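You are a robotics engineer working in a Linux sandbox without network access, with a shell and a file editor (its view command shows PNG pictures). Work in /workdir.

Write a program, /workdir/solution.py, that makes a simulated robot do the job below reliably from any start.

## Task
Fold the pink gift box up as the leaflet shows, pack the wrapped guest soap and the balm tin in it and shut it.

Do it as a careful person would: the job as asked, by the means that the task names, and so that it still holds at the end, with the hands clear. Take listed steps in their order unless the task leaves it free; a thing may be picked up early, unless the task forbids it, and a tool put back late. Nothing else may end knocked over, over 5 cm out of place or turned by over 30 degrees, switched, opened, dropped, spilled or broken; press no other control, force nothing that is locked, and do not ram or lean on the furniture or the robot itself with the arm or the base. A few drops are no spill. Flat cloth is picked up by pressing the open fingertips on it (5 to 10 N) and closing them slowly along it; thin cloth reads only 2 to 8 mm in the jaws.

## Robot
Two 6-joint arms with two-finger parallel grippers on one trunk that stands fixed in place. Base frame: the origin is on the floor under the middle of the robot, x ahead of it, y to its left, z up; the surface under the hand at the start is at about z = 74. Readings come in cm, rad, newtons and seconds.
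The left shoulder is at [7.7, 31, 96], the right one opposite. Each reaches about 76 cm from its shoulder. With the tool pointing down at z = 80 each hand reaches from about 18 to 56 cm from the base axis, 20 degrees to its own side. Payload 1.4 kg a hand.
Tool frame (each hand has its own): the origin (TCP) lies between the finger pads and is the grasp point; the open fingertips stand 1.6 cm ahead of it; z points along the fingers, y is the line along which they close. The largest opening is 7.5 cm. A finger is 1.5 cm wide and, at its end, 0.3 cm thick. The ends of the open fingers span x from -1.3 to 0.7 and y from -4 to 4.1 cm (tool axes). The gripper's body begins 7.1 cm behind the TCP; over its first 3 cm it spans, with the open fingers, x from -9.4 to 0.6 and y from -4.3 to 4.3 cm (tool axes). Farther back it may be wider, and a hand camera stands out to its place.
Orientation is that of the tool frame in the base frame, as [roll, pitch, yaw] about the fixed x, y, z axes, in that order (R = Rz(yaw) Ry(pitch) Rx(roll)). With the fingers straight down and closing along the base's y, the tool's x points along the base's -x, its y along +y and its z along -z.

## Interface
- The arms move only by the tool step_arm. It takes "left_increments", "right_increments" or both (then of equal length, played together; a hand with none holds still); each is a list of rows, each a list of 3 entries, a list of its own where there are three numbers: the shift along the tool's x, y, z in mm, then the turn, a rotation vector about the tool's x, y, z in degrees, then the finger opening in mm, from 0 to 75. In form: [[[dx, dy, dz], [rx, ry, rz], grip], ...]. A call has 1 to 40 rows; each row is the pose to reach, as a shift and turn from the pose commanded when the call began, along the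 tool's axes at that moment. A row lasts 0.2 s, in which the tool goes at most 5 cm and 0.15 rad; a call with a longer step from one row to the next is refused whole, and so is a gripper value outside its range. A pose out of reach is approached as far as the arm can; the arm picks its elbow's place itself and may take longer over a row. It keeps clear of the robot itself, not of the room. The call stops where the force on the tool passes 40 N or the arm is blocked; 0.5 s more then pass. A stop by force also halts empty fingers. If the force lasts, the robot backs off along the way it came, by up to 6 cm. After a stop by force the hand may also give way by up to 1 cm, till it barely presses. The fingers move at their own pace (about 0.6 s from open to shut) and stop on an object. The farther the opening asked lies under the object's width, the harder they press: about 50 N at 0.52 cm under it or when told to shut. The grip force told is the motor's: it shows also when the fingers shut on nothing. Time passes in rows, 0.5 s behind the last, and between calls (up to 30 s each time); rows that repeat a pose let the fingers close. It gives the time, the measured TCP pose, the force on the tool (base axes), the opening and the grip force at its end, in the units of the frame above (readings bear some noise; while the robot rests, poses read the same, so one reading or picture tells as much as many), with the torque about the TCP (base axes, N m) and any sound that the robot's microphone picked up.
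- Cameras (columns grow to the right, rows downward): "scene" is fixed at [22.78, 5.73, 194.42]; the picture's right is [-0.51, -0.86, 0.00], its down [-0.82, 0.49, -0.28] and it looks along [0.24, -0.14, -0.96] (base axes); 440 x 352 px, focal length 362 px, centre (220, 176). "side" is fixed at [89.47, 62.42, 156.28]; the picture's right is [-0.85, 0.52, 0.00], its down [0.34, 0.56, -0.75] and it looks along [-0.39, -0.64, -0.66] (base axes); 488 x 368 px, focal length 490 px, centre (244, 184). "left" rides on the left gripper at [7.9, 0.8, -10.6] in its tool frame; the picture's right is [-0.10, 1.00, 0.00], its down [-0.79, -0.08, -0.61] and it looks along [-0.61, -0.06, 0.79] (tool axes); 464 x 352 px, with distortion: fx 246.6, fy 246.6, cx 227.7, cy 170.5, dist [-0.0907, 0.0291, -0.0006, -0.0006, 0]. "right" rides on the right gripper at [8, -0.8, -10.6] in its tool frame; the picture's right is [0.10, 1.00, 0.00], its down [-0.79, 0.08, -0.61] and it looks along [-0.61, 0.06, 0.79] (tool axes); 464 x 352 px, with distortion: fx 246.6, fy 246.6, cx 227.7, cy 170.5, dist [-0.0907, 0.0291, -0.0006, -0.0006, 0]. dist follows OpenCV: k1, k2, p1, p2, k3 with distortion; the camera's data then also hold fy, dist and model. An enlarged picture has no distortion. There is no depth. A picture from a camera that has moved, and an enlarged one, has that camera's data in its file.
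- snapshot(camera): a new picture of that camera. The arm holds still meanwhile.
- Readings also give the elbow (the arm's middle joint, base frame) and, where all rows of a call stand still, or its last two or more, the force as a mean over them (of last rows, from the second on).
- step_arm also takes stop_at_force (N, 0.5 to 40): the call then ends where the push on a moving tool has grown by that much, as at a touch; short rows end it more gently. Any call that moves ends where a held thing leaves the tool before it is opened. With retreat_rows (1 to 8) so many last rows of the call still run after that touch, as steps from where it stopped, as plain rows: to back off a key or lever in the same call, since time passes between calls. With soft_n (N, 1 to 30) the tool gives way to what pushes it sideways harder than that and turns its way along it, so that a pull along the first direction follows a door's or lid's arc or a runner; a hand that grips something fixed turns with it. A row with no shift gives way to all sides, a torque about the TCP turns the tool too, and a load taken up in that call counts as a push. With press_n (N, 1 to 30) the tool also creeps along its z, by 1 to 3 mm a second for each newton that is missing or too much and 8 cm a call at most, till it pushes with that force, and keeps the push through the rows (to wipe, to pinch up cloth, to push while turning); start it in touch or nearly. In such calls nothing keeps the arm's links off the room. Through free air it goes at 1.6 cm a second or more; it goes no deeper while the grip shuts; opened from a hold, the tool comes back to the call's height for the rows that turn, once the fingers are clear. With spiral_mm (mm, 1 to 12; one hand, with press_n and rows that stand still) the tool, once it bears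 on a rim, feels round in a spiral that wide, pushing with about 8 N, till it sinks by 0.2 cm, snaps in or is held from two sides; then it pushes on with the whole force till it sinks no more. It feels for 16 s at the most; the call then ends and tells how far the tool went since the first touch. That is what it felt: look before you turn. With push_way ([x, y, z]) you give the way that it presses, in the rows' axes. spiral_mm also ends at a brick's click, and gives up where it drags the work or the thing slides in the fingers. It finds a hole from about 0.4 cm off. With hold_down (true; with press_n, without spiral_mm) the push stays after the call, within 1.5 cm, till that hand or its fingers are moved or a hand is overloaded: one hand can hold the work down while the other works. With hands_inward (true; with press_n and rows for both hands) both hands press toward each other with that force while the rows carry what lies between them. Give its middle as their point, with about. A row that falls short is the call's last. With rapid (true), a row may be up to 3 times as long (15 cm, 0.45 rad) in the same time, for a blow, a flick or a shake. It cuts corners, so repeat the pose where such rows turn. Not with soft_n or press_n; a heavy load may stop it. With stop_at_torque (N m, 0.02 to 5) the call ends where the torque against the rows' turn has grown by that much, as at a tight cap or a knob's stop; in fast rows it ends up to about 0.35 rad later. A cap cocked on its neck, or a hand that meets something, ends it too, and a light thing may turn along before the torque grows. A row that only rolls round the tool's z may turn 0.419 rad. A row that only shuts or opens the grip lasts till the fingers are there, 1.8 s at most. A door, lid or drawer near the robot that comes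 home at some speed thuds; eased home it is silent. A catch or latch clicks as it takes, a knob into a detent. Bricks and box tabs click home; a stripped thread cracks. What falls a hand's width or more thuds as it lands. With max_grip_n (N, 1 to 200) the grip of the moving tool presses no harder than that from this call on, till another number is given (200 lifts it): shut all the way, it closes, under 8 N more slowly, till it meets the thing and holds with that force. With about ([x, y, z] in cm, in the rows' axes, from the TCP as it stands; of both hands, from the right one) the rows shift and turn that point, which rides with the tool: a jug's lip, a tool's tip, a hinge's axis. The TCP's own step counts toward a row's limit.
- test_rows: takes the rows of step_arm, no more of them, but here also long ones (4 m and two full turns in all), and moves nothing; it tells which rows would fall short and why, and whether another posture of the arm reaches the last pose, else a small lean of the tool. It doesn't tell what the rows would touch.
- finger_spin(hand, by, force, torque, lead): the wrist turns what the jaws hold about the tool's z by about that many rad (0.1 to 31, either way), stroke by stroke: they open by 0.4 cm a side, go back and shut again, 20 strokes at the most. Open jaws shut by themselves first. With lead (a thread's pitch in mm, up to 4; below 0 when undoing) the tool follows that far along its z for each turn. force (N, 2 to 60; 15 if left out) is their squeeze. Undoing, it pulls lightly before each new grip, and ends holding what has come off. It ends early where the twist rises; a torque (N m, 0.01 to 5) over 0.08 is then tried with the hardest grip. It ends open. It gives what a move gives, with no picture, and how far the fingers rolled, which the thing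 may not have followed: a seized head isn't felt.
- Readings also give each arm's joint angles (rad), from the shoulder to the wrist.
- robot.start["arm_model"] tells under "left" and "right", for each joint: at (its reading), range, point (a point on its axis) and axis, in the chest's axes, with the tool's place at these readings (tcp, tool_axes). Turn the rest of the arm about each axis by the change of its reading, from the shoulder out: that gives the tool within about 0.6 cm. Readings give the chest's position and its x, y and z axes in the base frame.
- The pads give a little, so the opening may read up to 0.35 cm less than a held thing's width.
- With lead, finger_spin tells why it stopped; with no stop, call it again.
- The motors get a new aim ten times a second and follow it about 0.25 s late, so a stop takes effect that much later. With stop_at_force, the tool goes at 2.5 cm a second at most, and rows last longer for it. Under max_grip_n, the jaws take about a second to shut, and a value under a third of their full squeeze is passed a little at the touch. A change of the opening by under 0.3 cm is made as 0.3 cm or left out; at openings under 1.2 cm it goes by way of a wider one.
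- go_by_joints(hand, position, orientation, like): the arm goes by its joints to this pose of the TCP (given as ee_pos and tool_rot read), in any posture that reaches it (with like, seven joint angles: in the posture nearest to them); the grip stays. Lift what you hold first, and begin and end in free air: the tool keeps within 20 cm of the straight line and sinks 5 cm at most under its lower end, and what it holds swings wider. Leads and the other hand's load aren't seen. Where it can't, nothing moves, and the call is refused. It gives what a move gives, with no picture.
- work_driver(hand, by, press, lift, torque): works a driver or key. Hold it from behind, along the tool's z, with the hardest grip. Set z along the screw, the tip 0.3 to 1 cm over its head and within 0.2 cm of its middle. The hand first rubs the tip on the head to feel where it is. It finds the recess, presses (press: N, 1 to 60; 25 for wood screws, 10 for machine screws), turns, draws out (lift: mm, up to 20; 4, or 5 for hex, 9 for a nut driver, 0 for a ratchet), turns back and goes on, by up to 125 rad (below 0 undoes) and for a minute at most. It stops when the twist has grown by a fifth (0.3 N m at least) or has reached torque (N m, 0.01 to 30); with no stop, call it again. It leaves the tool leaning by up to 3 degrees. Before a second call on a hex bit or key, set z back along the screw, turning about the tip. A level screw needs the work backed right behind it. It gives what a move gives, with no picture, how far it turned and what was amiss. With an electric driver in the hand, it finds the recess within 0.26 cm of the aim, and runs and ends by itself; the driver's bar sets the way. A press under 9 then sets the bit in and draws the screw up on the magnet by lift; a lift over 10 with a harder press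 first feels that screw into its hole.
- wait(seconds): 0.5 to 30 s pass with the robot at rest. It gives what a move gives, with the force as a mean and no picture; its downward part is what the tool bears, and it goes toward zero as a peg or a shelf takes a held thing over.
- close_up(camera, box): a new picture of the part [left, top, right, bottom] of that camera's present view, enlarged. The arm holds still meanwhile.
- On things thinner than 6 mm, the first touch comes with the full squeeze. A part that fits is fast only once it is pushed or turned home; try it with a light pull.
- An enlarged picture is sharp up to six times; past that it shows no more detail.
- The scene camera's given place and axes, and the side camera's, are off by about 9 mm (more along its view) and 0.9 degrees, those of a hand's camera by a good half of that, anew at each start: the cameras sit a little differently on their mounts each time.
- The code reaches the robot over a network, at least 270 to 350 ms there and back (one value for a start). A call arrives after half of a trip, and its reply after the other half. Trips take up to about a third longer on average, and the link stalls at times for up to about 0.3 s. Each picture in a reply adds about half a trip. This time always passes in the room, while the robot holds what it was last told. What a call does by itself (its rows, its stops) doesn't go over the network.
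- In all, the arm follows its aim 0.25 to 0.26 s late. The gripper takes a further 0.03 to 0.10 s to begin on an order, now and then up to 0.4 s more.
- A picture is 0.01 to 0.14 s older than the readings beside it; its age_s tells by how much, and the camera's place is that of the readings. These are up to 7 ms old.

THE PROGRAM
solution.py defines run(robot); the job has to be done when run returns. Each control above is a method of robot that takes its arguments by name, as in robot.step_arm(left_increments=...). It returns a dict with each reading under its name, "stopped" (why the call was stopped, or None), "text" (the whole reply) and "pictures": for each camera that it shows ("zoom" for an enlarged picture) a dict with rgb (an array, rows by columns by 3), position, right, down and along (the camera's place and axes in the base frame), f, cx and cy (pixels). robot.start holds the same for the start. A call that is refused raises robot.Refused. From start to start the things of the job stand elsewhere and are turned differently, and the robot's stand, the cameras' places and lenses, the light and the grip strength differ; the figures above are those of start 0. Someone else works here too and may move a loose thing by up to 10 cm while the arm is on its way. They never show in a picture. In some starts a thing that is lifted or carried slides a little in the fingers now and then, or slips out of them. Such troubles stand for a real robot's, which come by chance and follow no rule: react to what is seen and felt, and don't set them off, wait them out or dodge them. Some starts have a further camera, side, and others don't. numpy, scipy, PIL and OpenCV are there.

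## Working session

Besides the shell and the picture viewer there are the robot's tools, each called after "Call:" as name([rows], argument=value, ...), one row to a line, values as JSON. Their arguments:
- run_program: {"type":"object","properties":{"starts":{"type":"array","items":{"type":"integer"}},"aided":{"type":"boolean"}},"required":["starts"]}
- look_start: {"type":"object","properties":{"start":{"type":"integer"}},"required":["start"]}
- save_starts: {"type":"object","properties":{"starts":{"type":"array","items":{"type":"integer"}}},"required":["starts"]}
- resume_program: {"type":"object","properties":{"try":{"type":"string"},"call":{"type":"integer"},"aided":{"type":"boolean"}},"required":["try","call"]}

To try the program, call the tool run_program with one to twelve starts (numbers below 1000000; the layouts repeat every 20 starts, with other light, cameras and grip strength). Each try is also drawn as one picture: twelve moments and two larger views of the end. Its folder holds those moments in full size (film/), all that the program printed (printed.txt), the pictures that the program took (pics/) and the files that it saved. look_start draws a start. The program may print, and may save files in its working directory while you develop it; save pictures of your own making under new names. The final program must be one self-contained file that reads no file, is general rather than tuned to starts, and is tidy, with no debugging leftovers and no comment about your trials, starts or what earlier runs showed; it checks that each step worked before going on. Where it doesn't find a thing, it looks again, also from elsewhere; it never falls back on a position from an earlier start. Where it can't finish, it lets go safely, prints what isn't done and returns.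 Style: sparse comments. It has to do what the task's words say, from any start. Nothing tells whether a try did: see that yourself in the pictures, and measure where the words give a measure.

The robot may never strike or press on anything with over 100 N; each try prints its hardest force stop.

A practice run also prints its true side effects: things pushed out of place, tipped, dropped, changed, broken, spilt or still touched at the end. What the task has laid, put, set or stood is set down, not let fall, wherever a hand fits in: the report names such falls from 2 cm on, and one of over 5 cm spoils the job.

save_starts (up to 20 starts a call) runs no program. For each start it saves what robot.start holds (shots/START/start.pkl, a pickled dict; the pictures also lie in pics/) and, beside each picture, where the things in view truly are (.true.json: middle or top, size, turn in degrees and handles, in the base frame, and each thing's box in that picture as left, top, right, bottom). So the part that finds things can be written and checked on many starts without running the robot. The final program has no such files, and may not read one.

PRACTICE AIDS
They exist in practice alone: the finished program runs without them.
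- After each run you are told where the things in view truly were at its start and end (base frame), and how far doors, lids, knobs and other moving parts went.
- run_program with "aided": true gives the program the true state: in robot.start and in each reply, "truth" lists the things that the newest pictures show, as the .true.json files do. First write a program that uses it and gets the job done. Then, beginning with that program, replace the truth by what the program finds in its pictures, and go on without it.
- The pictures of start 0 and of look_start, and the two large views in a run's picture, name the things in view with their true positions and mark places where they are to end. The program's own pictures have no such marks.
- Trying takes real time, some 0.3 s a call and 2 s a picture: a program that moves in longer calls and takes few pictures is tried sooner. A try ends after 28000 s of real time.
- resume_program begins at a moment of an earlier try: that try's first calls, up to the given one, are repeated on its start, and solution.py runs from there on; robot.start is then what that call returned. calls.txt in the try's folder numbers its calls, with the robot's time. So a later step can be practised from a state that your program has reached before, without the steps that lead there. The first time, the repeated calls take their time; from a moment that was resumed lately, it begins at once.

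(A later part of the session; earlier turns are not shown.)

Call:
run_program(starts=[312,289,261,262,264,265])

```text
start 312: the program ran to its end; ended at 2034 s after 900 calls; force stops 0; side effects: none; picture: runs/123_start312/film.png
truly, at the start (base frame, cm): pink gift box middle [24.0, -5.3, 74.1], turned -121.0 degrees; wrapped guest soap middle [25.5, 30.8, 75.4], turned 6.0 degrees; pink gift box inside top [24.4, -5.5, 74.3], turned -121.0 degrees; balm tin middle [34.9, 31.8, 75.3], turned 6.0 degrees; pink gift box back wall middle [31.8, -10.0, 74.1], turned to -0.0 degrees (shut 90.0, open 0.0); pink gift box left outer wall middle [30.3, 5.2, 74.1], turned to -0.0 degrees (shut 90.0, open 0.0); pink gift box left back ear middle [37.3, -0.5, 74.1], turned to 0.0 degrees (shut 90.0, open 0.0); pink gift box front wall middle [16.3, -0.6, 74.1], turned to 0.0 degrees (shut 90.0, open 0.0); pink gift box left wall top middle [32.3, 8.4, 74.1], turned to 0.0 degrees (shut 90.0, open 0.0); pink gift box left front ear middle [22.1, 8.7, 74.1], turned to -0.0 degrees (shut 90.0, open 0.0); bamboo tray middle [29.7, 31.3, 74.6], turned 6.0 degrees; pink gift box right outer wall middle [17.7, -15.8, 74.1], turned to -0.0 degrees (shut 90.0, open 0.0); pink gift box right back ear middle [26.0, -19.3, 74.1], turned to 0.0 degrees (shut 90.0, open 0.0); pink gift box lid middle [39.4, -14.5, 74.1], turned to -0.0 degrees (shut 90.0, open 0.0); pink gift box left inner wall middle [34.2, 11.6, 74.1], turned to 0.0 degrees (shut 90.0, open 0.0); pink gift box right front ear middle [10.7, -10.1, 74.1], turned to -0.0 degrees (shut 90.0, open 0.0)
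truly, at the end (base frame, cm): pink gift box middle [35.4, -7.4, 74.1], turned -94.0 degrees; wrapped guest soap middle [35.5, -4.4, 75.3], turned -94.0 degrees; pink gift box inside top [35.8, -7.4, 74.3], turned -94.0 degrees; balm tin middle [34.7, -10.8, 75.2], turned -79.0 degrees; bamboo tray middle [29.7, 31.3, 74.6], turned 6.0 degrees
truly, parts that move: pink gift box back wall turns from 90 (shut) to 0 (open) degrees: -0 at the start, -0 to 151.9 on the way, 90.9 at the end; pink gift box left outer wall turns from 90 (shut) to 0 (open) degrees: -0 at the start, -0 to 92.6 on the way, 89.6 at the end; pink gift box left back ear turns from 90 (shut) to 0 (open) degrees: 0 at the start, -45.8 to 172 on the way, 89.5 at the end; pink gift box front wall turns from 90 (shut) to 0 (open) degrees: 0 at the start, 0 to 144.9 on the way, 89.4 at the end; pink gift box left wall top turns from 90 (shut) to 0 (open) degrees: 0 at the start, -0.1 to 99.1 on the way, 87.9 at the end; pink gift box left front ear turns from 90 (shut) to 0 (open) degrees: -0 at the start, -19.2 to 169.9 on the way, 89.5 at the end; pink gift box right outer wall turns from 90 (shut) to 0 (open) degrees: -0 at the start, -0 to 90.4 on the way, 89.6 at the end; pink gift box right back ear turns from 90 (shut) to 0 (open) degrees: 0 at the start, -45.8 to 169.6 on the way, 89.5 at the end
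The box is folded, packed and shut.

start 289: the program ran to its end; ended at 2095 s after 964 calls; force stops 0; side effects: none; picture: runs/123_start289/film.png
truly, at the start (base frame, cm): pink gift box middle [28.6, -15.4, 74.1], turned -91.0 degrees; wrapped guest soap middle [29.9, 18.9, 75.4], turned 57.0 degrees; pink gift box inside top [29.0, -15.4, 74.3], turned -91.0 degrees; balm tin middle [35.0, 26.7, 75.3], turned 57.0 degrees; pink gift box back wall middle [37.7, -15.6, 74.1], turned to -0.0 degrees (shut 90.0, open 0.0); pink gift box lid middle [46.5, -15.8, 74.1], turned to -0.0 degrees (shut 90.0, open 0.0); pink gift box right back ear middle [37.2, -26.6, 74.1], turned to 0.0 degrees (shut 90.0, open 0.0); pink gift box left back ear middle [37.8, -4.6, 74.1], turned to 0.0 degrees (shut 90.0, open 0.0); pink gift box right outer wall middle [28.3, -27.6, 74.1], turned to -0.0 degrees (shut 90.0, open 0.0); pink gift box right lid wing middle [46.3, -26.0, 74.1], turned to 0.0 degrees (shut 90.0, open 0.0); pink gift box left outer wall middle [28.9, -3.1, 74.1], turned to -0.0 degrees (shut 90.0, open 0.0); pink gift box left lid wing middle [46.8, -5.6, 74.1], turned to 0.0 degrees (shut 90.0, open 0.0); pink gift box front wall middle [19.6, -15.2, 74.1], turned to 0.0 degrees (shut 90.0, open 0.0); pink gift box right wall top middle [28.2, -31.4, 74.1], turned to 0.0 degrees (shut 90.0, open 0.0); pink gift box left wall top middle [29.0, 0.6, 74.1], turned to 0.0 degrees (shut 90.0, open 0.0); pink gift box tuck flap middle [55.0, -16.0, 74.1], turned to -0.0 degrees (shut 90.0, open 0.0)
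truly, at the end (base frame, cm): pink gift box middle [40.9, -14.7, 74.1], turned -90.0 degrees; wrapped guest soap middle [40.9, -11.5, 75.3], turned 2.0 degrees; pink gift box inside top [41.3, -14.7, 74.3], turned -90.0 degrees; balm tin middle [40.8, -18.5, 75.2], turned -2.0 degrees; pink gift box right wall top middle [40.9, -23.2, 81.0], turned to 90.2 degrees (shut 90.0, open 0.0); pink gift box right front ear middle [37.7, -23.2, 77.4], turned to 89.5 degrees (shut 90.0, open 0.0); pink gift box right outer wall middle [40.9, -23.5, 77.6], turned to 89.6 degrees (shut 90.0, open 0.0); pink gift box right inner wall middle [40.9, -22.8, 77.6], turned to 89.2 degrees (shut 90.0, open 0.0); pink gift box right lid wing middle [41.0, -22.4, 78.2], turned to 89.9 degrees (shut 90.0, open 0.0); bamboo tray middle [32.2, 22.4, 74.6], turned 57.0 degrees; pink gift box right back ear middle [43.9, -23.2, 77.4], turned to 89.5 degrees (shut 90.0, open 0.0); pink gift box lid middle [40.9, -14.7, 80.7], turned to 91.5 degrees (shut 90.0, open 0.0); pink gift box front wall middle [35.2, -14.6, 77.5], turned to 89.4 degrees (shut 90.0, open 0.0); pink gift box tuck flap middle [35.5, -14.6, 77.4], turned to 88.1 degrees (shut 90.0, open 0.0); gift box leaflet middle [70.2, -43.2, 87.3], turned -94.0 degrees; pink gift box back wall middle [46.5, -14.7, 77.6], turned to 90.9 degrees (shut 90.0, open 0.0)
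truly, parts that move: pink gift box back wall turns from 90 (shut) to 0 (open) degrees: -0 at the start, -0 to 153.7 on the way, 90.9 at the end; pink gift box lid turns from 90 (shut) to 0 (open) degrees: -0 at the start, -25.2 to 91.5 on the way, 91.5 at the end; pink gift box right back ear turns from 90 (shut) to 0 (open) degrees: 0 at the start, -51.5 to 171.2 on the way, 89.5 at the end; pink gift box left back ear turns from 90 (shut) to 0 (open) degrees: 0 at the start, -51.5 to 172 on the way, 89.5 at the end; pink gift box right outer wall turns from 90 (shut) to 0 (open) degrees: -0 at the start, -0 to 90.4 on the way, 89.6 at the end; pink gift box right lid wing turns from 90 (shut) to 0 (open) degrees: 0 at the start, -0.8 to 171.9 on the way, 89.9 at the end; pink gift box left outer wall turns from 90 (shut) to 0 (open) degrees: -0 at the start, -0 to 90.7 on the way, 89.6 at the end; pink gift box left lid wing turns from 90 (shut) to 0 (open) degrees: 0 at the start, 0 to 172 on the way, 89.7 at the end
The box is folded, packed and shut.

start 261: the program ran to its end; ended at 2253 s after 1026 calls; force stops 0; side effects: none; picture: runs/123_start261/film.png
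truly, at the start (base frame, cm): pink gift box middle [36.3, -14.6, 74.1], turned -77.0 degrees; wrapped guest soap middle [44.2, 16.7, 75.4], turned 73.0 degrees; pink gift box inside top [36.7, -14.5, 74.3], turned -77.0 degrees; balm tin middle [47.0, 25.7, 75.3], turned 73.0 degrees; pink gift box front wall middle [27.5, -16.6, 74.1], turned to 0.0 degrees (shut 90.0, open 0.0); pink gift box right outer wall middle [39.1, -26.5, 74.1], turned to -0.0 degrees (shut 90.0, open 0.0); pink gift box back wall middle [45.1, -12.5, 74.1], turned to -0.0 degrees (shut 90.0, open 0.0); pink gift box right front ear middle [30.1, -27.3, 74.1], turned to -0.0 degrees (shut 90.0, open 0.0); pink gift box right back ear middle [47.5, -23.2, 74.1], turned to 0.0 degrees (shut 90.0, open 0.0); pink gift box right wall top middle [40.0, -30.1, 74.1], turned to 0.0 degrees (shut 90.0, open 0.0); pink gift box left outer wall middle [33.4, -2.6, 74.1], turned to -0.0 degrees (shut 90.0, open 0.0); pink gift box left front ear middle [25.0, -5.9, 74.1], turned to -0.0 degrees (shut 90.0, open 0.0); pink gift box left back ear middle [42.4, -1.8, 74.1], turned to 0.0 degrees (shut 90.0, open 0.0); pink gift box right inner wall middle [40.8, -33.7, 74.1], turned to 0.0 degrees (shut 90.0, open 0.0); pink gift box left wall top middle [32.6, 1.0, 74.1], turned to 0.0 degrees (shut 90.0, open 0.0); pink gift box lid middle [53.7, -10.4, 74.1], turned to -0.0 degrees (shut 90.0, open 0.0)
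truly, at the end (base frame, cm): pink gift box middle [35.8, -14.3, 74.1], turned -100.0 degrees; wrapped guest soap middle [35.9, -11.3, 75.3], turned -9.0 degrees; pink gift box inside top [36.2, -14.4, 74.3], turned -100.0 degrees; balm tin middle [34.4, -18.1, 75.2], turned 3.0 degrees; pink gift box right wall top middle [34.3, -22.7, 81.0], turned to 90.1 degrees (shut 90.0, open 0.0); pink gift box right outer wall middle [34.3, -23.0, 77.6], turned to 89.6 degrees (shut 90.0, open 0.0); pink gift box right back ear middle [37.3, -23.2, 77.4], turned to 89.5 degrees (shut 90.0, open 0.0); pink gift box right lid wing middle [34.6, -21.9, 78.2], turned to 89.3 degrees (shut 90.0, open 0.0); pink gift box right inner wall middle [34.4, -22.3, 77.6], turned to 89.3 degrees (shut 90.0, open 0.0); pink gift box right front ear middle [31.2, -22.1, 77.4], turned to 89.5 degrees (shut 90.0, open 0.0); bamboo tray middle [45.4, 20.7, 74.6], turned 73.0 degrees; pink gift box lid middle [35.9, -14.3, 80.7], turned to 91.5 degrees (shut 90.0, open 0.0); pink gift box back wall middle [41.3, -15.3, 77.6], turned to 91.0 degrees (shut 90.0, open 0.0); pink gift box tuck flap middle [30.5, -13.3, 77.4], turned to 88.1 degrees (shut 90.0, open 0.0); pink gift box front wall middle [30.2, -13.3, 77.5], turned to 89.3 degrees (shut 90.0, open 0.0)
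truly, parts that move: pink gift box front wall turns from 90 (shut) to 0 (open) degrees: 0 at the start, 0 to 144.5 on the way, 89.3 at the end; pink gift box right outer wall turns from 90 (shut) to 0 (open) degrees: -0 at the start, -0 to 90.4 on the way, 89.6 at the end; pink gift box back wall turns from 90 (shut) to 0 (open) degrees: -0 at the start, -0 to 154.6 on the way, 91 at the end; pink gift box right front ear turns from 90 (shut) to 0 (open) degrees: -0 at the start, -18.3 to 161 on the way, 89.5 at the end; pink gift box right back ear turns from 90 (shut) to 0 (open) degrees: 0 at the start, -53.8 to 171.7 on the way, 89.5 at the end; pink gift box right wall top turns from 90 (shut) to 0 (open) degrees: 0 at the start, -0.1 to 99.6 on the way, 90.1 at the end; pink gift box left outer wall turns from 90 (shut) to 0 (open) degrees: -0 at the start, -0.1 to 90.8 on the way, 89.6 at the end; pink gift box left front ear turns from 90 (shut) to 0 (open) degrees: -0 at the start, -18.3 to 167.9 on the way, 89.5 at the end
The box is folded, packed and shut.

start 262: the program ran to its end; ended at 2103 s after 944 calls; force stops 0; side effects: none; picture: runs/123_start262/film.png
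truly, at the start (base frame, cm): pink gift box middle [27.4, -5.3, 74.1], turned -94.0 degrees; wrapped guest soap middle [41.5, 21.0, 75.4], turned 155.0 degrees; pink gift box inside top [27.8, -5.4, 74.3], turned -94.0 degrees; balm tin middle [33.0, 24.9, 75.3], turned 155.0 degrees; bamboo tray middle [37.7, 22.7, 74.6], turned 155.0 degrees; pink gift box back wall middle [36.4, -5.9, 74.1], turned to -0.0 degrees (shut 90.0, open 0.0); pink gift box left inner wall middle [28.6, 14.3, 74.1], turned to 0.0 degrees (shut 90.0, open 0.0); pink gift box right back ear middle [35.6, -16.9, 74.1], turned to 0.0 degrees (shut 90.0, open 0.0); pink gift box right outer wall middle [26.6, -17.6, 74.1], turned to -0.0 degrees (shut 90.0, open 0.0); pink gift box left wall top middle [28.4, 10.6, 74.1], turned to 0.0 degrees (shut 90.0, open 0.0); pink gift box lid middle [45.3, -6.4, 74.1], turned to -0.0 degrees (shut 90.0, open 0.0); pink gift box left back ear middle [37.0, 5.1, 74.1], turned to 0.0 degrees (shut 90.0, open 0.0); pink gift box front wall middle [18.4, -4.8, 74.1], turned to 0.0 degrees (shut 90.0, open 0.0); pink gift box right wall top middle [26.4, -21.3, 74.1], turned to 0.0 degrees (shut 90.0, open 0.0); pink gift box left outer wall middle [28.1, 6.9, 74.1], turned to -0.0 degrees (shut 90.0, open 0.0); pink gift box right lid wing middle [44.6, -16.6, 74.1], turned to 0.0 degrees (shut 90.0, open 0.0)
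truly, at the end (base frame, cm): pink gift box middle [39.1, -9.4, 74.1], turned -104.0 degrees; pink gift box inside top [39.5, -9.5, 74.3], turned -104.0 degrees; balm tin middle [38.2, -13.1, 75.2], turned 162.0 degrees; bamboo tray middle [37.7, 22.7, 74.6], turned 155.0 degrees; pink gift box right wall top middle [37.0, -17.6, 81.0], turned to 89.8 degrees (shut 90.0, open 0.0); pink gift box right outer wall middle [36.9, -17.9, 77.6], turned to 89.6 degrees (shut 90.0, open 0.0); pink gift box right back ear middle [40.0, -18.4, 77.4], turned to 89.5 degrees (shut 90.0, open 0.0); pink gift box right inner wall middle [37.1, -17.2, 77.6], turned to 89.6 degrees (shut 90.0, open 0.0); pink gift box right lid wing middle [37.3, -16.9, 78.2], turned to 89.1 degrees (shut 90.0, open 0.0); pink gift box right front ear middle [33.9, -16.8, 77.4], turned to 89.5 degrees (shut 90.0, open 0.0); pink gift box lid middle [39.2, -9.4, 80.7], turned to 91.4 degrees (shut 90.0, open 0.0); pink gift box back wall middle [44.5, -10.8, 77.6], turned to 91.1 degrees (shut 90.0, open 0.0); gift box leaflet middle [72.2, -32.4, 87.3], turned -88.0 degrees; pink gift box tuck flap middle [33.9, -8.0, 77.4], turned to 88.3 degrees (shut 90.0, open 0.0); pink gift box front wall middle [33.6, -7.9, 77.5], turned to 89.3 degrees (shut 90.0, open 0.0)
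truly, parts that move: pink gift box back wall turns from 90 (shut) to 0 (open) degrees: -0 at the start, -0 to 155 on the way, 91.1 at the end; pink gift box left inner wall turns from 90 (shut) to 0 (open) degrees: 0 at the start, 0 to 110.9 on the way, 91.7 at the end; pink gift box right back ear turns from 90 (shut) to 0 (open) degrees: 0 at the start, -55.2 to 163.7 on the way, 89.5 at the end; pink gift box right outer wall turns from 90 (shut) to 0 (open) degrees: -0 at the start, -0 to 90.4 on the way, 89.6 at the end; pink gift box left wall top turns from 90 (shut) to 0 (open) degrees: 0 at the start, -0.1 to 99.2 on the way, 87.7 at the end; pink gift box lid turns from 90 (shut) to 0 (open) degrees: -0 at the start, -25.4 to 91.4 on the way, 91.4 at the end; pink gift box left back ear turns from 90 (shut) to 0 (open) degrees: 0 at the start, -55.2 to 172 on the way, 89.5 at the end; pink gift box front wall turns from 90 (shut) to 0 (open) degrees: 0 at the start, 0 to 144.7 on the way, 89.3 at the end
The box is folded, packed and shut.

start 264: the program ran to its end; ended at 2207 s after 1048 calls; force stops 0; side effects: none; picture: runs/123_start264/film.png
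truly, at the start (base frame, cm): pink gift box middle [32.2, -17.3, 74.1], turned -93.0 degrees; wrapped guest soap middle [43.8, 26.1, 75.4], turned -95.0 degrees; pink gift box inside top [32.6, -17.4, 74.3], turned -93.0 degrees; balm tin middle [43.0, 16.8, 75.3], turned -95.0 degrees; pink gift box left outer wall middle [32.7, -5.1, 74.1], turned to -0.0 degrees (shut 90.0, open 0.0); pink gift box front wall middle [23.1, -16.9, 74.1], turned to -0.0 degrees (shut 90.0, open 0.0); pink gift box left front ear middle [23.8, -5.9, 74.1], turned to -0.0 degrees (shut 90.0, open 0.0); pink gift box left wall top middle [32.9, -1.4, 74.1], turned to 0.0 degrees (shut 90.0, open 0.0); pink gift box back wall middle [41.2, -17.8, 74.1], turned to -0.0 degrees (shut 90.0, open 0.0); pink gift box left back ear middle [41.6, -6.8, 74.1], turned to 0.0 degrees (shut 90.0, open 0.0); pink gift box left inner wall middle [33.1, 2.3, 74.1], turned to 0.0 degrees (shut 90.0, open 0.0); pink gift box right outer wall middle [31.6, -29.6, 74.1], turned to -0.0 degrees (shut 90.0, open 0.0); pink gift box right front ear middle [22.7, -27.9, 74.1], turned to -0.0 degrees (shut 90.0, open 0.0); pink gift box right back ear middle [40.5, -28.8, 74.1], turned to 0.0 degrees (shut 90.0, open 0.0); pink gift box lid middle [50.1, -18.2, 74.1], turned to -0.0 degrees (shut 90.0, open 0.0); pink gift box right wall top middle [31.4, -33.3, 74.1], turned to 0.0 degrees (shut 90.0, open 0.0)
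truly, at the end (base frame, cm): pink gift box middle [40.7, -9.5, 74.1], turned -101.0 degrees; wrapped guest soap middle [41.0, -6.6, 75.3], turned -103.0 degrees; pink gift box inside top [41.1, -9.5, 74.3], turned -101.0 degrees; balm tin middle [39.6, -13.1, 75.2], turned 154.0 degrees; pink gift box right wall top middle [39.0, -17.8, 80.9], turned to 91.9 degrees (shut 90.0, open 0.0); bamboo tray middle [43.4, 22.0, 74.6], turned -95.0 degrees; pink gift box right outer wall middle [39.0, -18.1, 77.6], turned to 89.6 degrees (shut 90.0, open 0.0); pink gift box right front ear middle [35.9, -17.2, 77.4], turned to 89.5 degrees (shut 90.0, open 0.0); pink gift box right inner wall middle [39.1, -17.4, 77.6], turned to 87.4 degrees (shut 90.0, open 0.0); pink gift box right back ear middle [42.0, -18.4, 77.4], turned to 89.5 degrees (shut 90.0, open 0.0); pink gift box right lid wing middle [39.3, -17.1, 78.2], turned to 89.1 degrees (shut 90.0, open 0.0); pink gift box lid middle [40.7, -9.5, 80.7], turned to 91.5 degrees (shut 90.0, open 0.0); pink gift box front wall middle [35.1, -8.4, 77.5], turned to 89.4 degrees (shut 90.0, open 0.0); pink gift box tuck flap middle [35.4, -8.4, 77.4], turned to 88.1 degrees (shut 90.0, open 0.0); pink gift box back wall middle [46.2, -10.6, 77.6], turned to 90.9 degrees (shut 90.0, open 0.0)
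truly, parts that move: pink gift box left outer wall turns from 90 (shut) to 0 (open) degrees: -0 at the start, -0.1 to 91 on the way, 89.6 at the end; pink gift box front wall turns from 90 (shut) to 0 (open) degrees: -0 at the start, -0 to 143.7 on the way, 89.4 at the end; pink gift box left front ear turns from 90 (shut) to 0 (open) degrees: -0 at the start, -16.2 to 171 on the way, 89.5 at the end; pink gift box left wall top turns from 90 (shut) to 0 (open) degrees: 0 at the start, 0 to 98.7 on the way, 93 at the end; pink gift box back wall turns from 90 (shut) to 0 (open) degrees: -0 at the start, -0 to 153.9 on the way, 90.9 at the end; pink gift box left back ear turns from 90 (shut) to 0 (open) degrees: 0 at the start, -52.2 to 169.3 on the way, 89.5 at the end; pink gift box left inner wall turns from 90 (shut) to 0 (open) degrees: 0 at the start, -0.1 to 108 on the way, 86.4 at the end; pink gift box right outer wall turns from 90 (shut) to 0 (open) degrees: -0 at the start, -0 to 90.4 on the way, 89.6 at the end
The box is folded, packed and shut.

start 265: the program ran to its end; ended at 2112 s after 977 calls; force stops 0; side effects: none; picture: runs/123_start265/film.png
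truly, at the start (base frame, cm): pink gift box middle [32.2, -15.2, 74.1], turned -122.0 degrees; wrapped guest soap middle [35.4, 25.9, 75.4], turned -94.0 degrees; pink gift box inside top [32.5, -15.4, 74.3], turned -122.0 degrees; balm tin middle [34.7, 16.5, 75.3], turned -94.0 degrees; pink gift box front wall middle [24.5, -10.4, 74.1], turned to 0.0 degrees (shut 90.0, open 0.0); pink gift box right outer wall middle [25.6, -25.5, 74.1], turned to -0.0 degrees (shut 90.0, open 0.0); pink gift box back wall middle [39.8, -20.1, 74.1], turned to -0.0 degrees (shut 90.0, open 0.0); pink gift box right front ear middle [18.7, -19.7, 74.1], turned to -0.0 degrees (shut 90.0, open 0.0); pink gift box left outer wall middle [38.7, -4.9, 74.1], turned to -0.0 degrees (shut 90.0, open 0.0); pink gift box left front ear middle [30.5, -1.1, 74.1], turned to -0.0 degrees (shut 90.0, open 0.0); pink gift box right back ear middle [33.8, -29.3, 74.1], turned to 0.0 degrees (shut 90.0, open 0.0); pink gift box right wall top middle [23.6, -28.7, 74.1], turned to 0.0 degrees (shut 90.0, open 0.0); pink gift box left back ear middle [45.6, -10.7, 74.1], turned to 0.0 degrees (shut 90.0, open 0.0); pink gift box left wall top middle [40.7, -1.7, 74.1], turned to 0.0 degrees (shut 90.0, open 0.0); pink gift box right inner wall middle [21.6, -31.8, 74.1], turned to 0.0 degrees (shut 90.0, open 0.0); pink gift box lid middle [47.3, -24.8, 74.1], turned to -0.0 degrees (shut 90.0, open 0.0)
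truly, at the end (base frame, cm): pink gift box middle [37.6, -8.9, 74.1], turned -100.0 degrees; wrapped guest soap middle [37.6, -6.0, 75.3], turned 169.0 degrees; pink gift box inside top [38.0, -9.0, 74.3], turned -100.0 degrees; balm tin middle [36.9, -12.8, 75.2], turned -85.0 degrees; bamboo tray middle [35.1, 21.7, 74.6], turned -94.0 degrees; pink gift box right wall top middle [36.1, -17.3, 81.0], turned to 90.3 degrees (shut 90.0, open 0.0); pink gift box right outer wall middle [36.0, -17.6, 77.6], turned to 89.6 degrees (shut 90.0, open 0.0); pink gift box right back ear middle [39.1, -17.8, 77.4], turned to 89.5 degrees (shut 90.0, open 0.0); pink gift box right inner wall middle [36.2, -16.9, 77.6], turned to 89.1 degrees (shut 90.0, open 0.0); pink gift box right front ear middle [33.0, -16.7, 77.4], turned to 89.5 degrees (shut 90.0, open 0.0); pink gift box right lid wing middle [36.4, -16.5, 78.2], turned to 89.1 degrees (shut 90.0, open 0.0); pink gift box lid middle [37.6, -8.9, 80.7], turned to 91.4 degrees (shut 90.0, open 0.0); pink gift box back wall middle [43.1, -9.9, 77.6], turned to 91.0 degrees (shut 90.0, open 0.0); pink gift box tuck flap middle [32.3, -8.0, 77.4], turned to 88.2 degrees (shut 90.0, open 0.0); pink gift box front wall middle [32.0, -7.9, 77.5], turned to 89.3 degrees (shut 90.0, open 0.0)
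truly, parts that move: pink gift box front wall turns from 90 (shut) to 0 (open) degrees: 0 at the start, 0 to 143.3 on the way, 89.3 at the end; pink gift box right outer wall turns from 90 (shut) to 0 (open) degrees: -0 at the start, -0 to 90.4 on the way, 89.6 at the end; pink gift box back wall turns from 90 (shut) to 0 (open) degrees: -0 at the start, -0 to 156.7 on the way, 91 at the end; pink gift box right front ear turns from 90 (shut) to 0 (open) degrees: -0 at the start, -14.9 to 162.6 on the way, 89.5 at the end; pink gift box left outer wall turns from 90 (shut) to 0 (open) degrees: -0 at the start, -0.2 to 91.1 on the way, 89.6 at the end; pink gift box left front ear turns from 90 (shut) to 0 (open) degrees: -0 at the start, -14.9 to 171.9 on the way, 89.5 at the end; pink gift box right back ear turns from 90 (shut) to 0 (open) degrees: 0 at the start, -62 to 170 on the way, 89.5 at the end; pink gift box right wall top turns from 90 (shut) to 0 (open) degrees: 0 at the start, 0 to 99.3 on the way, 90.3 at the end
The box is folded, packed and shut.
```

```bash
cd /workdir && cmp solution.py final_123.py && cmp solution.py runs/123_start265/solution.py && echo same; cat > /tmp/ends.py <<'E'
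import cv2,numpy as np,os,sys,glob
cols=[]
for r in sys.argv[1:]:
    d=f'/workdir/runs/{r}/pics/'; fs=sorted(glob.glob(d+'*_zoom.png'),key=lambda f:int(os.path.basename(f).split('_')[0]))
    L=sorted(glob.glob(d+'*_left.png'),key=lambda f:int(os.path.basename(f).split('_')[0]))
    film=cv2.imread(f'/workdir/runs/{r}/film.png')[400:600,995:1245]
    # the last hand view that shows both gifts
    def gifts(f):
        h=cv2.cvtColor(cv2.imread(f),cv2.COLOR_BGR2HSV).astype(int)
        return min(((h[...,0]>35)&(h[...,0]<75)&(h[...,1]>50)&(h[...,2]>70))[:200].sum(),((h[...,0]>125)&(h[...,0]<152)&(h[...,1]>35)&(h[...,2]>70))[:200].sum())
    packed=max(L[-11:],key=gifts)
    ims=[cv2.resize(i,(300,230)) for i in (cv2.imread(packed),cv2.imread(fs[-1]),cv2.imread(L[-1]),film)]
    cv2.putText(ims[0],r[9:],(5,22),0,.7,(0,255,255),2); cols.append(np.vstack(ims))
cv2.imwrite('/tmp/m.png',np.hstack(cols))
E
python /tmp/ends.py 123_start312 123_start289 123_start261 123_start262 123_start264 123_start265
```

```text
same
```

View /tmp/m.png

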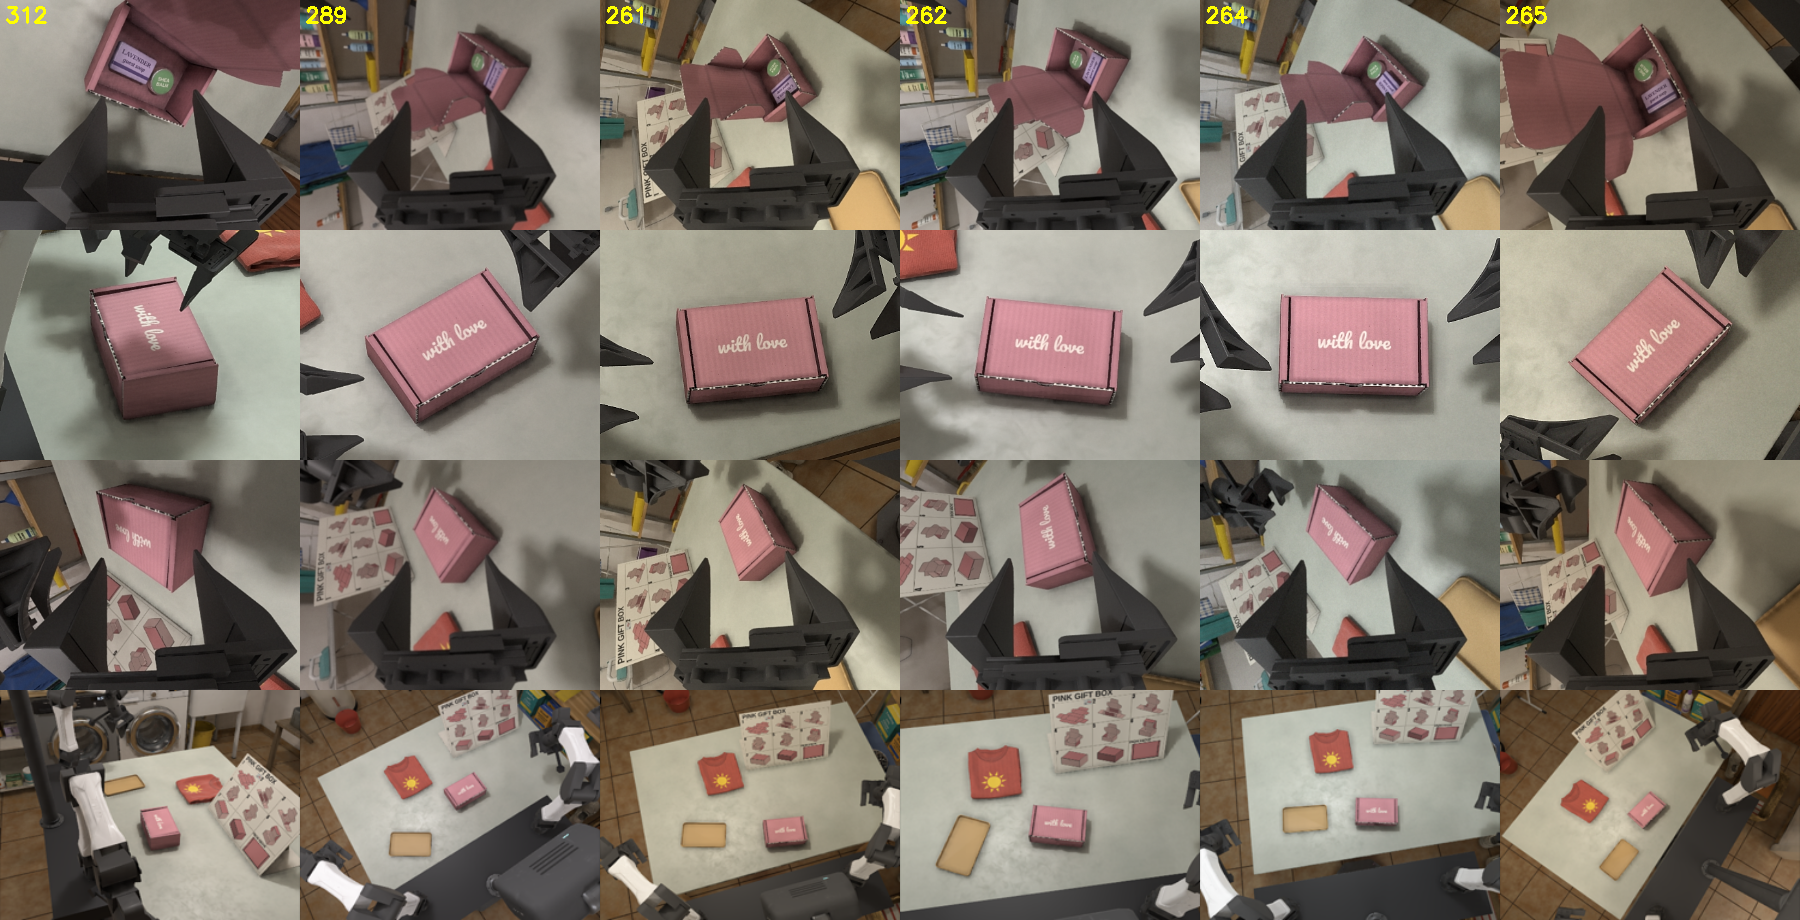

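```bash
cd /workdir && cmp solution.py final_123.py && echo same && wc solution.py && grep -n -i -E "truth|open\(|pickle|imwrite|\.save\(" solution.py | head
```

```text
same
  2665  17590 136415 solution.py
```

Call:
run_program(starts=[267,268,270,271], aided=false)

```text
start 267: the program ran to its end; ended at 2561 s after 1114 calls; force stops 1, the hardest at 40 N; side effects: none; picture: runs/124_start267/film.png
truly, at the start (base frame, cm): pink gift box middle [27.1, -6.9, 74.1], turned -91.0 degrees; wrapped guest soap middle [42.9, 31.3, 75.4], turned -154.0 degrees; pink gift box inside top [27.5, -6.9, 74.3], turned -91.0 degrees; balm tin middle [34.5, 27.2, 75.3], turned -154.0 degrees; bamboo tray middle [39.1, 29.5, 74.6], turned -154.0 degrees; pink gift box left inner wall middle [27.5, 12.7, 74.1], turned to 0.0 degrees (shut 90.0, open 0.0); pink gift box left wall top middle [27.5, 9.1, 74.1], turned to 0.0 degrees (shut 90.0, open 0.0); pink gift box left outer wall middle [27.4, 5.3, 74.1], turned to -0.0 degrees (shut 90.0, open 0.0); pink gift box left back ear middle [36.3, 3.9, 74.1], turned to 0.0 degrees (shut 90.0, open 0.0); pink gift box right inner wall middle [26.7, -26.6, 74.1], turned to 0.0 degrees (shut 90.0, open 0.0); pink gift box left front ear middle [18.4, 4.3, 74.1], turned to -0.0 degrees (shut 90.0, open 0.0); pink gift box right wall top middle [26.7, -22.9, 74.1], turned to 0.0 degrees (shut 90.0, open 0.0); pink gift box left lid wing middle [45.3, 2.9, 74.1], turned to 0.0 degrees (shut 90.0, open 0.0); pink gift box right back ear middle [35.8, -18.1, 74.1], turned to 0.0 degrees (shut 90.0, open 0.0); pink gift box right outer wall middle [26.8, -19.2, 74.1], turned to -0.0 degrees (shut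 90.0, open 0.0); pink gift box right lid wing middle [44.8, -17.5, 74.1], turned to 0.0 degrees (shut 90.0, open 0.0)
truly, at the end (base frame, cm): pink gift box middle [40.8, -12.9, 74.1], turned -108.0 degrees; wrapped guest soap middle [40.8, -9.6, 75.3], turned 164.0 degrees; pink gift box inside top [41.2, -13.0, 74.3], turned -108.0 degrees; balm tin middle [38.7, -16.1, 75.2], turned 131.0 degrees; bamboo tray middle [39.1, 29.5, 74.6], turned -154.0 degrees; pink gift box right wall top middle [38.1, -21.0, 81.0], turned to 90.1 degrees (shut 90.0, open 0.0); pink gift box right outer wall middle [38.0, -21.3, 77.6], turned to 89.6 degrees (shut 90.0, open 0.0); pink gift box right back ear middle [41.1, -21.9, 77.4], turned to 89.5 degrees (shut 90.0, open 0.0); pink gift box right inner wall middle [38.2, -20.6, 77.6], turned to 89.3 degrees (shut 90.0, open 0.0); pink gift box right lid wing middle [38.5, -20.3, 78.2], turned to 89.1 degrees (shut 90.0, open 0.0); pink gift box right front ear middle [35.1, -20.0, 77.4], turned to 89.5 degrees (shut 90.0, open 0.0); pink gift box lid middle [40.8, -12.9, 80.7], turned to 91.4 degrees (shut 90.0, open 0.0); pink gift box back wall middle [46.1, -14.6, 77.6], turned to 91.0 degrees (shut 90.0, open 0.0); pink gift box tuck flap middle [35.7, -11.2, 77.4], turned to 88.2 degrees (shut 90.0, open 0.0); pink gift box front wall middle [35.4, -11.1, 77.5], turned to 89.3 degrees (shut 90.0, open 0.0)
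truly, parts that move: pink gift box left inner wall turns from 90 (shut) to 0 (open) degrees: 0 at the start, 0 to 110.5 on the way, 90.2 at the end; pink gift box left wall top turns from 90 (shut) to 0 (open) degrees: 0 at the start, 0 to 99.4 on the way, 89.2 at the end; pink gift box left outer wall turns from 90 (shut) to 0 (open) degrees: -0 at the start, -0 to 90.9 on the way, 89.6 at the end; pink gift box left back ear turns from 90 (shut) to 0 (open) degrees: 0 at the start, -53.5 to 172 on the way, 89.5 at the end; pink gift box right inner wall turns from 90 (shut) to 0 (open) degrees: 0 at the start, 0 to 108.2 on the way, 89.3 at the end; pink gift box left front ear turns from 90 (shut) to 0 (open) degrees: -0 at the start, -20.1 to 171.5 on the way, 89.5 at the end; pink gift box right wall top turns from 90 (shut) to 0 (open) degrees: 0 at the start, 0 to 99.4 on the way, 90.1 at the end; pink gift box left lid wing turns from 90 (shut) to 0 (open) degrees: 0 at the start, -0.4 to 172 on the way, 90.4 at the end
Trying again: a move was cut short
The box is folded, packed and shut.

start 268: the program ran to its end; ended at 2313 s after 1046 calls; force stops 0; side effects: none; picture: runs/124_start268/film.png
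truly, at the start (base frame, cm): pink gift box middle [27.4, 1.2, 74.1], turned -73.0 degrees; wrapped guest soap middle [36.4, 33.0, 75.4], turned -36.0 degrees; pink gift box inside top [27.8, 1.3, 74.3], turned -73.0 degrees; balm tin middle [44.0, 27.5, 75.3], turned -36.0 degrees; pink gift box front wall middle [18.8, -1.4, 74.1], turned to -0.0 degrees (shut 90.0, open 0.0); pink gift box right outer wall middle [30.9, -10.5, 74.1], turned to -0.0 degrees (shut 90.0, open 0.0); pink gift box back wall middle [36.1, 3.8, 74.1], turned to -0.0 degrees (shut 90.0, open 0.0); pink gift box right front ear middle [22.0, -11.9, 74.1], turned to -0.0 degrees (shut 90.0, open 0.0); pink gift box right back ear middle [39.1, -6.8, 74.1], turned to 0.0 degrees (shut 90.0, open 0.0); pink gift box right wall top middle [32.0, -14.1, 74.1], turned to 0.0 degrees (shut 90.0, open 0.0); pink gift box left outer wall middle [23.9, 13.0, 74.1], turned to -0.0 degrees (shut 90.0, open 0.0); pink gift box left front ear middle [15.7, 9.2, 74.1], turned to -0.0 degrees (shut 90.0, open 0.0); pink gift box right inner wall middle [33.0, -17.6, 74.1], turned to 0.0 degrees (shut 90.0, open 0.0); pink gift box left back ear middle [32.8, 14.3, 74.1], turned to 0.0 degrees (shut 90.0, open 0.0); pink gift box lid middle [44.6, 6.4, 74.1], turned to -0.0 degrees (shut 90.0, open 0.0); pink gift box left wall top middle [22.8, 16.5, 74.1], turned to 0.0 degrees (shut 90.0, open 0.0)
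truly, at the end (base frame, cm): pink gift box middle [40.1, -14.0, 74.1], turned -100.0 degrees; wrapped guest soap middle [40.3, -11.4, 75.3], turned -102.0 degrees; balm tin middle [39.1, -17.6, 75.2], turned -107.0 degrees; bamboo tray middle [39.8, 30.5, 74.6], turned -36.0 degrees; pink gift box right wall top middle [38.5, -22.4, 81.0], turned to 89.7 degrees (shut 90.0, open 0.0); pink gift box right outer wall middle [38.5, -22.7, 77.6], turned to 89.6 degrees (shut 90.0, open 0.0); pink gift box right front ear middle [35.4, -21.8, 77.4], turned to 89.5 degrees (shut 90.0, open 0.0); pink gift box right inner wall middle [38.6, -22.0, 77.6], turned to 89.7 degrees (shut 90.0, open 0.0); pink gift box right lid wing middle [38.8, -21.6, 78.2], turned to 89.1 degrees (shut 90.0, open 0.0); pink gift box lid middle [40.1, -14.0, 80.7], turned to 91.5 degrees (shut 90.0, open 0.0); pink gift box front wall middle [34.5, -13.0, 77.5], turned to 89.4 degrees (shut 90.0, open 0.0); pink gift box tuck flap middle [34.8, -13.0, 77.4], turned to 88.1 degrees (shut 90.0, open 0.0); pink gift box back wall middle [45.6, -15.0, 77.6], turned to 90.9 degrees (shut 90.0, open 0.0)
truly, parts that move: pink gift box front wall turns from 90 (shut) to 0 (open) degrees: -0 at the start, -0 to 145.3 on the way, 89.4 at the end; pink gift box right outer wall turns from 90 (shut) to 0 (open) degrees: -0 at the start, -0 to 90.4 on the way, 89.6 at the end; pink gift box back wall turns from 90 (shut) to 0 (open) degrees: -0 at the start, -0 to 152.2 on the way, 90.9 at the end; pink gift box right front ear turns from 90 (shut) to 0 (open) degrees: -0 at the start, -19.6 to 164.2 on the way, 89.5 at the end; pink gift box right back ear turns from 90 (shut) to 0 (open) degrees: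 0 at the start, -46.7 to 170.1 on the way, 89.5 at the end; pink gift box right wall top turns from 90 (shut) to 0 (open) degrees: 0 at the start, 0 to 99.2 on the way, 89.7 at the end; pink gift box left outer wall turns from 90 (shut) to 0 (open) degrees: -0 at the start, -0 to 90.8 on the way, 89.6 at the end; pink gift box left front ear turns from 90 (shut) to 0 (open) degrees: -0 at the start, -19.6 to 168.8 on the way, 89.5 at the end
The box is folded, packed and shut.

start 270: the program ran to its end; ended at 2054 s after 934 calls; force stops 0; side effects: none; picture: runs/124_start270/film.png
truly, at the start (base frame, cm): pink gift box middle [29.1, -4.0, 74.1], turned -59.0 degrees; wrapped guest soap middle [40.5, 30.2, 75.4], turned -27.0 degrees; pink gift box inside top [29.5, -3.8, 74.3], turned -59.0 degrees; balm tin middle [48.9, 25.8, 75.3], turned -27.0 degrees; pink gift box front wall middle [21.4, -8.6, 74.1], turned to 0.0 degrees (shut 90.0, open 0.0); bamboo tray middle [44.3, 28.2, 74.6], turned -27.0 degrees; pink gift box back wall middle [36.9, 0.6, 74.1], turned to -0.0 degrees (shut 90.0, open 0.0); pink gift box left outer wall middle [22.9, 6.5, 74.1], turned to -0.0 degrees (shut 90.0, open 0.0); pink gift box left front ear middle [15.9, 0.9, 74.1], turned to -0.0 degrees (shut 90.0, open 0.0); pink gift box right outer wall middle [35.4, -14.5, 74.1], turned to -0.0 degrees (shut 90.0, open 0.0); pink gift box right front ear middle [27.1, -18.0, 74.1], turned to -0.0 degrees (shut 90.0, open 0.0); pink gift box left back ear middle [31.2, 10.0, 74.1], turned to 0.0 degrees (shut 90.0, open 0.0); pink gift box left wall top middle [21.0, 9.7, 74.1], turned to -0.0 degrees (shut 90.0, open 0.0); pink gift box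 right back ear middle [42.4, -8.9, 74.1], turned to 0.0 degrees (shut 90.0, open 0.0); pink gift box right wall top middle [37.3, -17.7, 74.1], turned to 0.0 degrees (shut 90.0, open 0.0); pink gift box left inner wall middle [19.1, 12.9, 74.1], turned to 0.0 degrees (shut 90.0, open 0.0)
truly, at the end (base frame, cm): pink gift box middle [39.4, -14.4, 74.1], turned -102.0 degrees; wrapped guest soap middle [39.5, -11.2, 75.3], turned -14.0 degrees; pink gift box inside top [39.8, -14.5, 74.3], turned -102.0 degrees; balm tin middle [38.3, -18.0, 75.2], turned -78.0 degrees; pink gift box right wall top middle [37.7, -22.7, 81.0], turned to 90.2 degrees (shut 90.0, open 0.0); bamboo tray middle [44.3, 28.2, 74.6], turned -27.0 degrees; pink gift box right outer wall middle [37.6, -23.1, 77.6], turned to 89.6 degrees (shut 90.0, open 0.0); pink gift box right back ear middle [40.7, -23.4, 77.4], turned to 89.5 degrees (shut 90.0, open 0.0); pink gift box right front ear middle [34.6, -22.1, 77.4], turned to 89.5 degrees (shut 90.0, open 0.0); pink gift box right inner wall middle [37.8, -22.4, 77.6], turned to 89.2 degrees (shut 90.0, open 0.0); pink gift box right lid wing middle [38.0, -22.0, 78.2], turned to 89.1 degrees (shut 90.0, open 0.0); pink gift box lid middle [39.5, -14.4, 80.7], turned to 91.5 degrees (shut 90.0, open 0.0); pink gift box back wall middle [44.9, -15.5, 77.6], turned to 90.9 degrees (shut 90.0, open 0.0); pink gift box tuck flap middle [34.2, -13.3, 77.4], turned to 88.1 degrees (shut 90.0, open 0.0); pink gift box front wall middle [33.9, -13.2, 77.5], turned to 89.3 degrees (shut 90.0, open 0.0)
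truly, parts that move: pink gift box front wall turns from 90 (shut) to 0 (open) degrees: 0 at the start, 0 to 145.2 on the way, 89.3 at the end; pink gift box back wall turns from 90 (shut) to 0 (open) degrees: -0 at the start, -0 to 152.5 on the way, 90.9 at the end; pink gift box left outer wall turns from 90 (shut) to 0 (open) degrees: -0 at the start, -0 to 92.8 on the way, 89.6 at the end; pink gift box left front ear turns from 90 (shut) to 0 (open) degrees: -0 at the start, -20 to 171.9 on the way, 89.5 at the end; pink gift box right outer wall turns from 90 (shut) to 0 (open) degrees: -0 at the start, -0 to 90.4 on the way, 89.6 at the end; pink gift box right front ear turns from 90 (shut) to 0 (open) degrees: -0 at the start, -20 to 168.3 on the way, 89.5 at the end; pink gift box left back ear turns from 90 (shut) to 0 (open) degrees: 0 at the start, -47.5 to 172 on the way, 89.5 at the end; pink gift box left wall top turns from 90 (shut) to 0 (open) degrees: -0 at the start, -0 to 99.5 on the way, 89.8 at the end
The box is folded, packed and shut.

start 271: the program ran to its end; ended at 2128 s after 989 calls; force stops 3, the hardest at 40 N; side effects: none; picture: runs/124_start271/film.png
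truly, at the start (base frame, cm): pink gift box middle [37.7, -10.4, 74.1], turned -68.0 degrees; wrapped guest soap middle [32.4, 24.3, 75.4], turned 92.0 degrees; pink gift box inside top [38.0, -10.2, 74.3], turned -68.0 degrees; balm tin middle [32.1, 33.7, 75.3], turned 92.0 degrees; pink gift box front wall middle [29.3, -13.7, 74.1], turned to 0.0 degrees (shut 90.0, open 0.0); bamboo tray middle [32.3, 28.5, 74.6], turned 92.0 degrees; pink gift box left front ear middle [25.3, -3.4, 74.1], turned to -0.0 degrees (shut 90.0, open 0.0); pink gift box left outer wall middle [33.1, 1.0, 74.1], turned to -0.0 degrees (shut 90.0, open 0.0); pink gift box right front ear middle [33.4, -23.9, 74.1], turned to -0.0 degrees (shut 90.0, open 0.0); pink gift box left inner wall middle [30.4, 7.9, 74.1], turned to 0.0 degrees (shut 90.0, open 0.0); pink gift box right outer wall middle [42.2, -21.8, 74.1], turned to -0.0 degrees (shut 90.0, open 0.0); pink gift box back wall middle [46.1, -7.0, 74.1], turned to -0.0 degrees (shut 90.0, open 0.0); pink gift box left wall top middle [31.8, 4.5, 74.1], turned to 0.0 degrees (shut 90.0, open 0.0); pink gift box left back ear middle [41.9, 3.1, 74.1], turned to 0.0 degrees (shut 90.0, open 0.0); pink gift box right wall top middle [43.6, -25.2, 74.1], turned to 0.0 degrees (shut 90.0, open 0.0); pink gift box right back ear middle [50.0, -17.3, 74.1], turned to 0.0 degrees (shut 90.0, open 0.0)
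truly, at the end (base frame, cm): pink gift box middle [41.4, -8.6, 74.1], turned -100.0 degrees; wrapped guest soap middle [41.6, -5.6, 75.3], turned 78.0 degrees; pink gift box inside top [41.8, -8.7, 74.3], turned -100.0 degrees; balm tin middle [40.4, -12.3, 75.2], turned -20.0 degrees; bamboo tray middle [32.3, 28.5, 74.6], turned 92.0 degrees; pink gift box right wall top middle [39.8, -17.0, 80.9], turned to 90.6 degrees (shut 90.0, open 0.0); pink gift box right outer wall middle [39.8, -17.3, 77.6], turned to 89.6 degrees (shut 90.0, open 0.0); pink gift box right front ear middle [36.7, -16.4, 77.4], turned to 89.5 degrees (shut 90.0, open 0.0); pink gift box right inner wall middle [39.9, -16.6, 77.6], turned to 88.8 degrees (shut 90.0, open 0.0); pink gift box right back ear middle [42.9, -17.6, 77.4], turned to 89.5 degrees (shut 90.0, open 0.0); pink gift box right lid wing middle [40.1, -16.3, 78.2], turned to 89.1 degrees (shut 90.0, open 0.0); pink gift box lid middle [41.4, -8.6, 80.7], turned to 91.5 degrees (shut 90.0, open 0.0); pink gift box front wall middle [35.8, -7.6, 77.5], turned to 89.3 degrees (shut 90.0, open 0.0); pink gift box tuck flap middle [36.1, -7.7, 77.4], turned to 88.1 degrees (shut 90.0, open 0.0); pink gift box back wall middle [46.9, -9.6, 77.6], turned to 90.9 degrees (shut 90.0, open 0.0)
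truly, parts that move: pink gift box front wall turns from 90 (shut) to 0 (open) degrees: 0 at the start, 0 to 145.3 on the way, 89.3 at the end; pink gift box left front ear turns from 90 (shut) to 0 (open) degrees: -0 at the start, -19.9 to 170.9 on the way, 89.5 at the end; pink gift box left outer wall turns from 90 (shut) to 0 (open) degrees: -0 at the start, -0 to 93 on the way, 89.6 at the end; pink gift box right front ear turns from 90 (shut) to 0 (open) degrees: -0 at the start, -19.9 to 169 on the way, 89.5 at the end; pink gift box left inner wall turns from 90 (shut) to 0 (open) degrees: 0 at the start, 0 to 109.5 on the way, 89.2 at the end; pink gift box right outer wall turns from 90 (shut) to 0 (open) degrees: -0 at the start, -0 to 90.4 on the way, 89.6 at the end; pink gift box back wall turns from 90 (shut) to 0 (open) degrees: -0 at the start, -0 to 153.5 on the way, 90.9 at the end; pink gift box left wall top turns from 90 (shut) to 0 (open) degrees: 0 at the start, -0.1 to 99.4 on the way, 90.2 at the end
Trying again: a move was cut short
The box is folded, packed and shut.
```

```bash
cd /workdir && python /tmp/ends.py 124_start267 124_start268 124_start270 124_start271; for s in 267 271; do echo == $s; cat runs/124_start$s/printed.txt; grep -n -i -E "force|stop|block" runs/124_start$s/calls.txt | grep -v stop_at | head -20; done; head -5 runs/124_start271/calls.txt
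```

```text
== 267
Trying again: a move was cut short
The box is folded, packed and shut.
== 271
Trying again: a move was cut short
The box is folded, packed and shut.
1 0.2 s snapshot
2 3.8 s step_arm
3 4.1 s snapshot
4 4.9 s close_up
5 8.8 s step_arm
```

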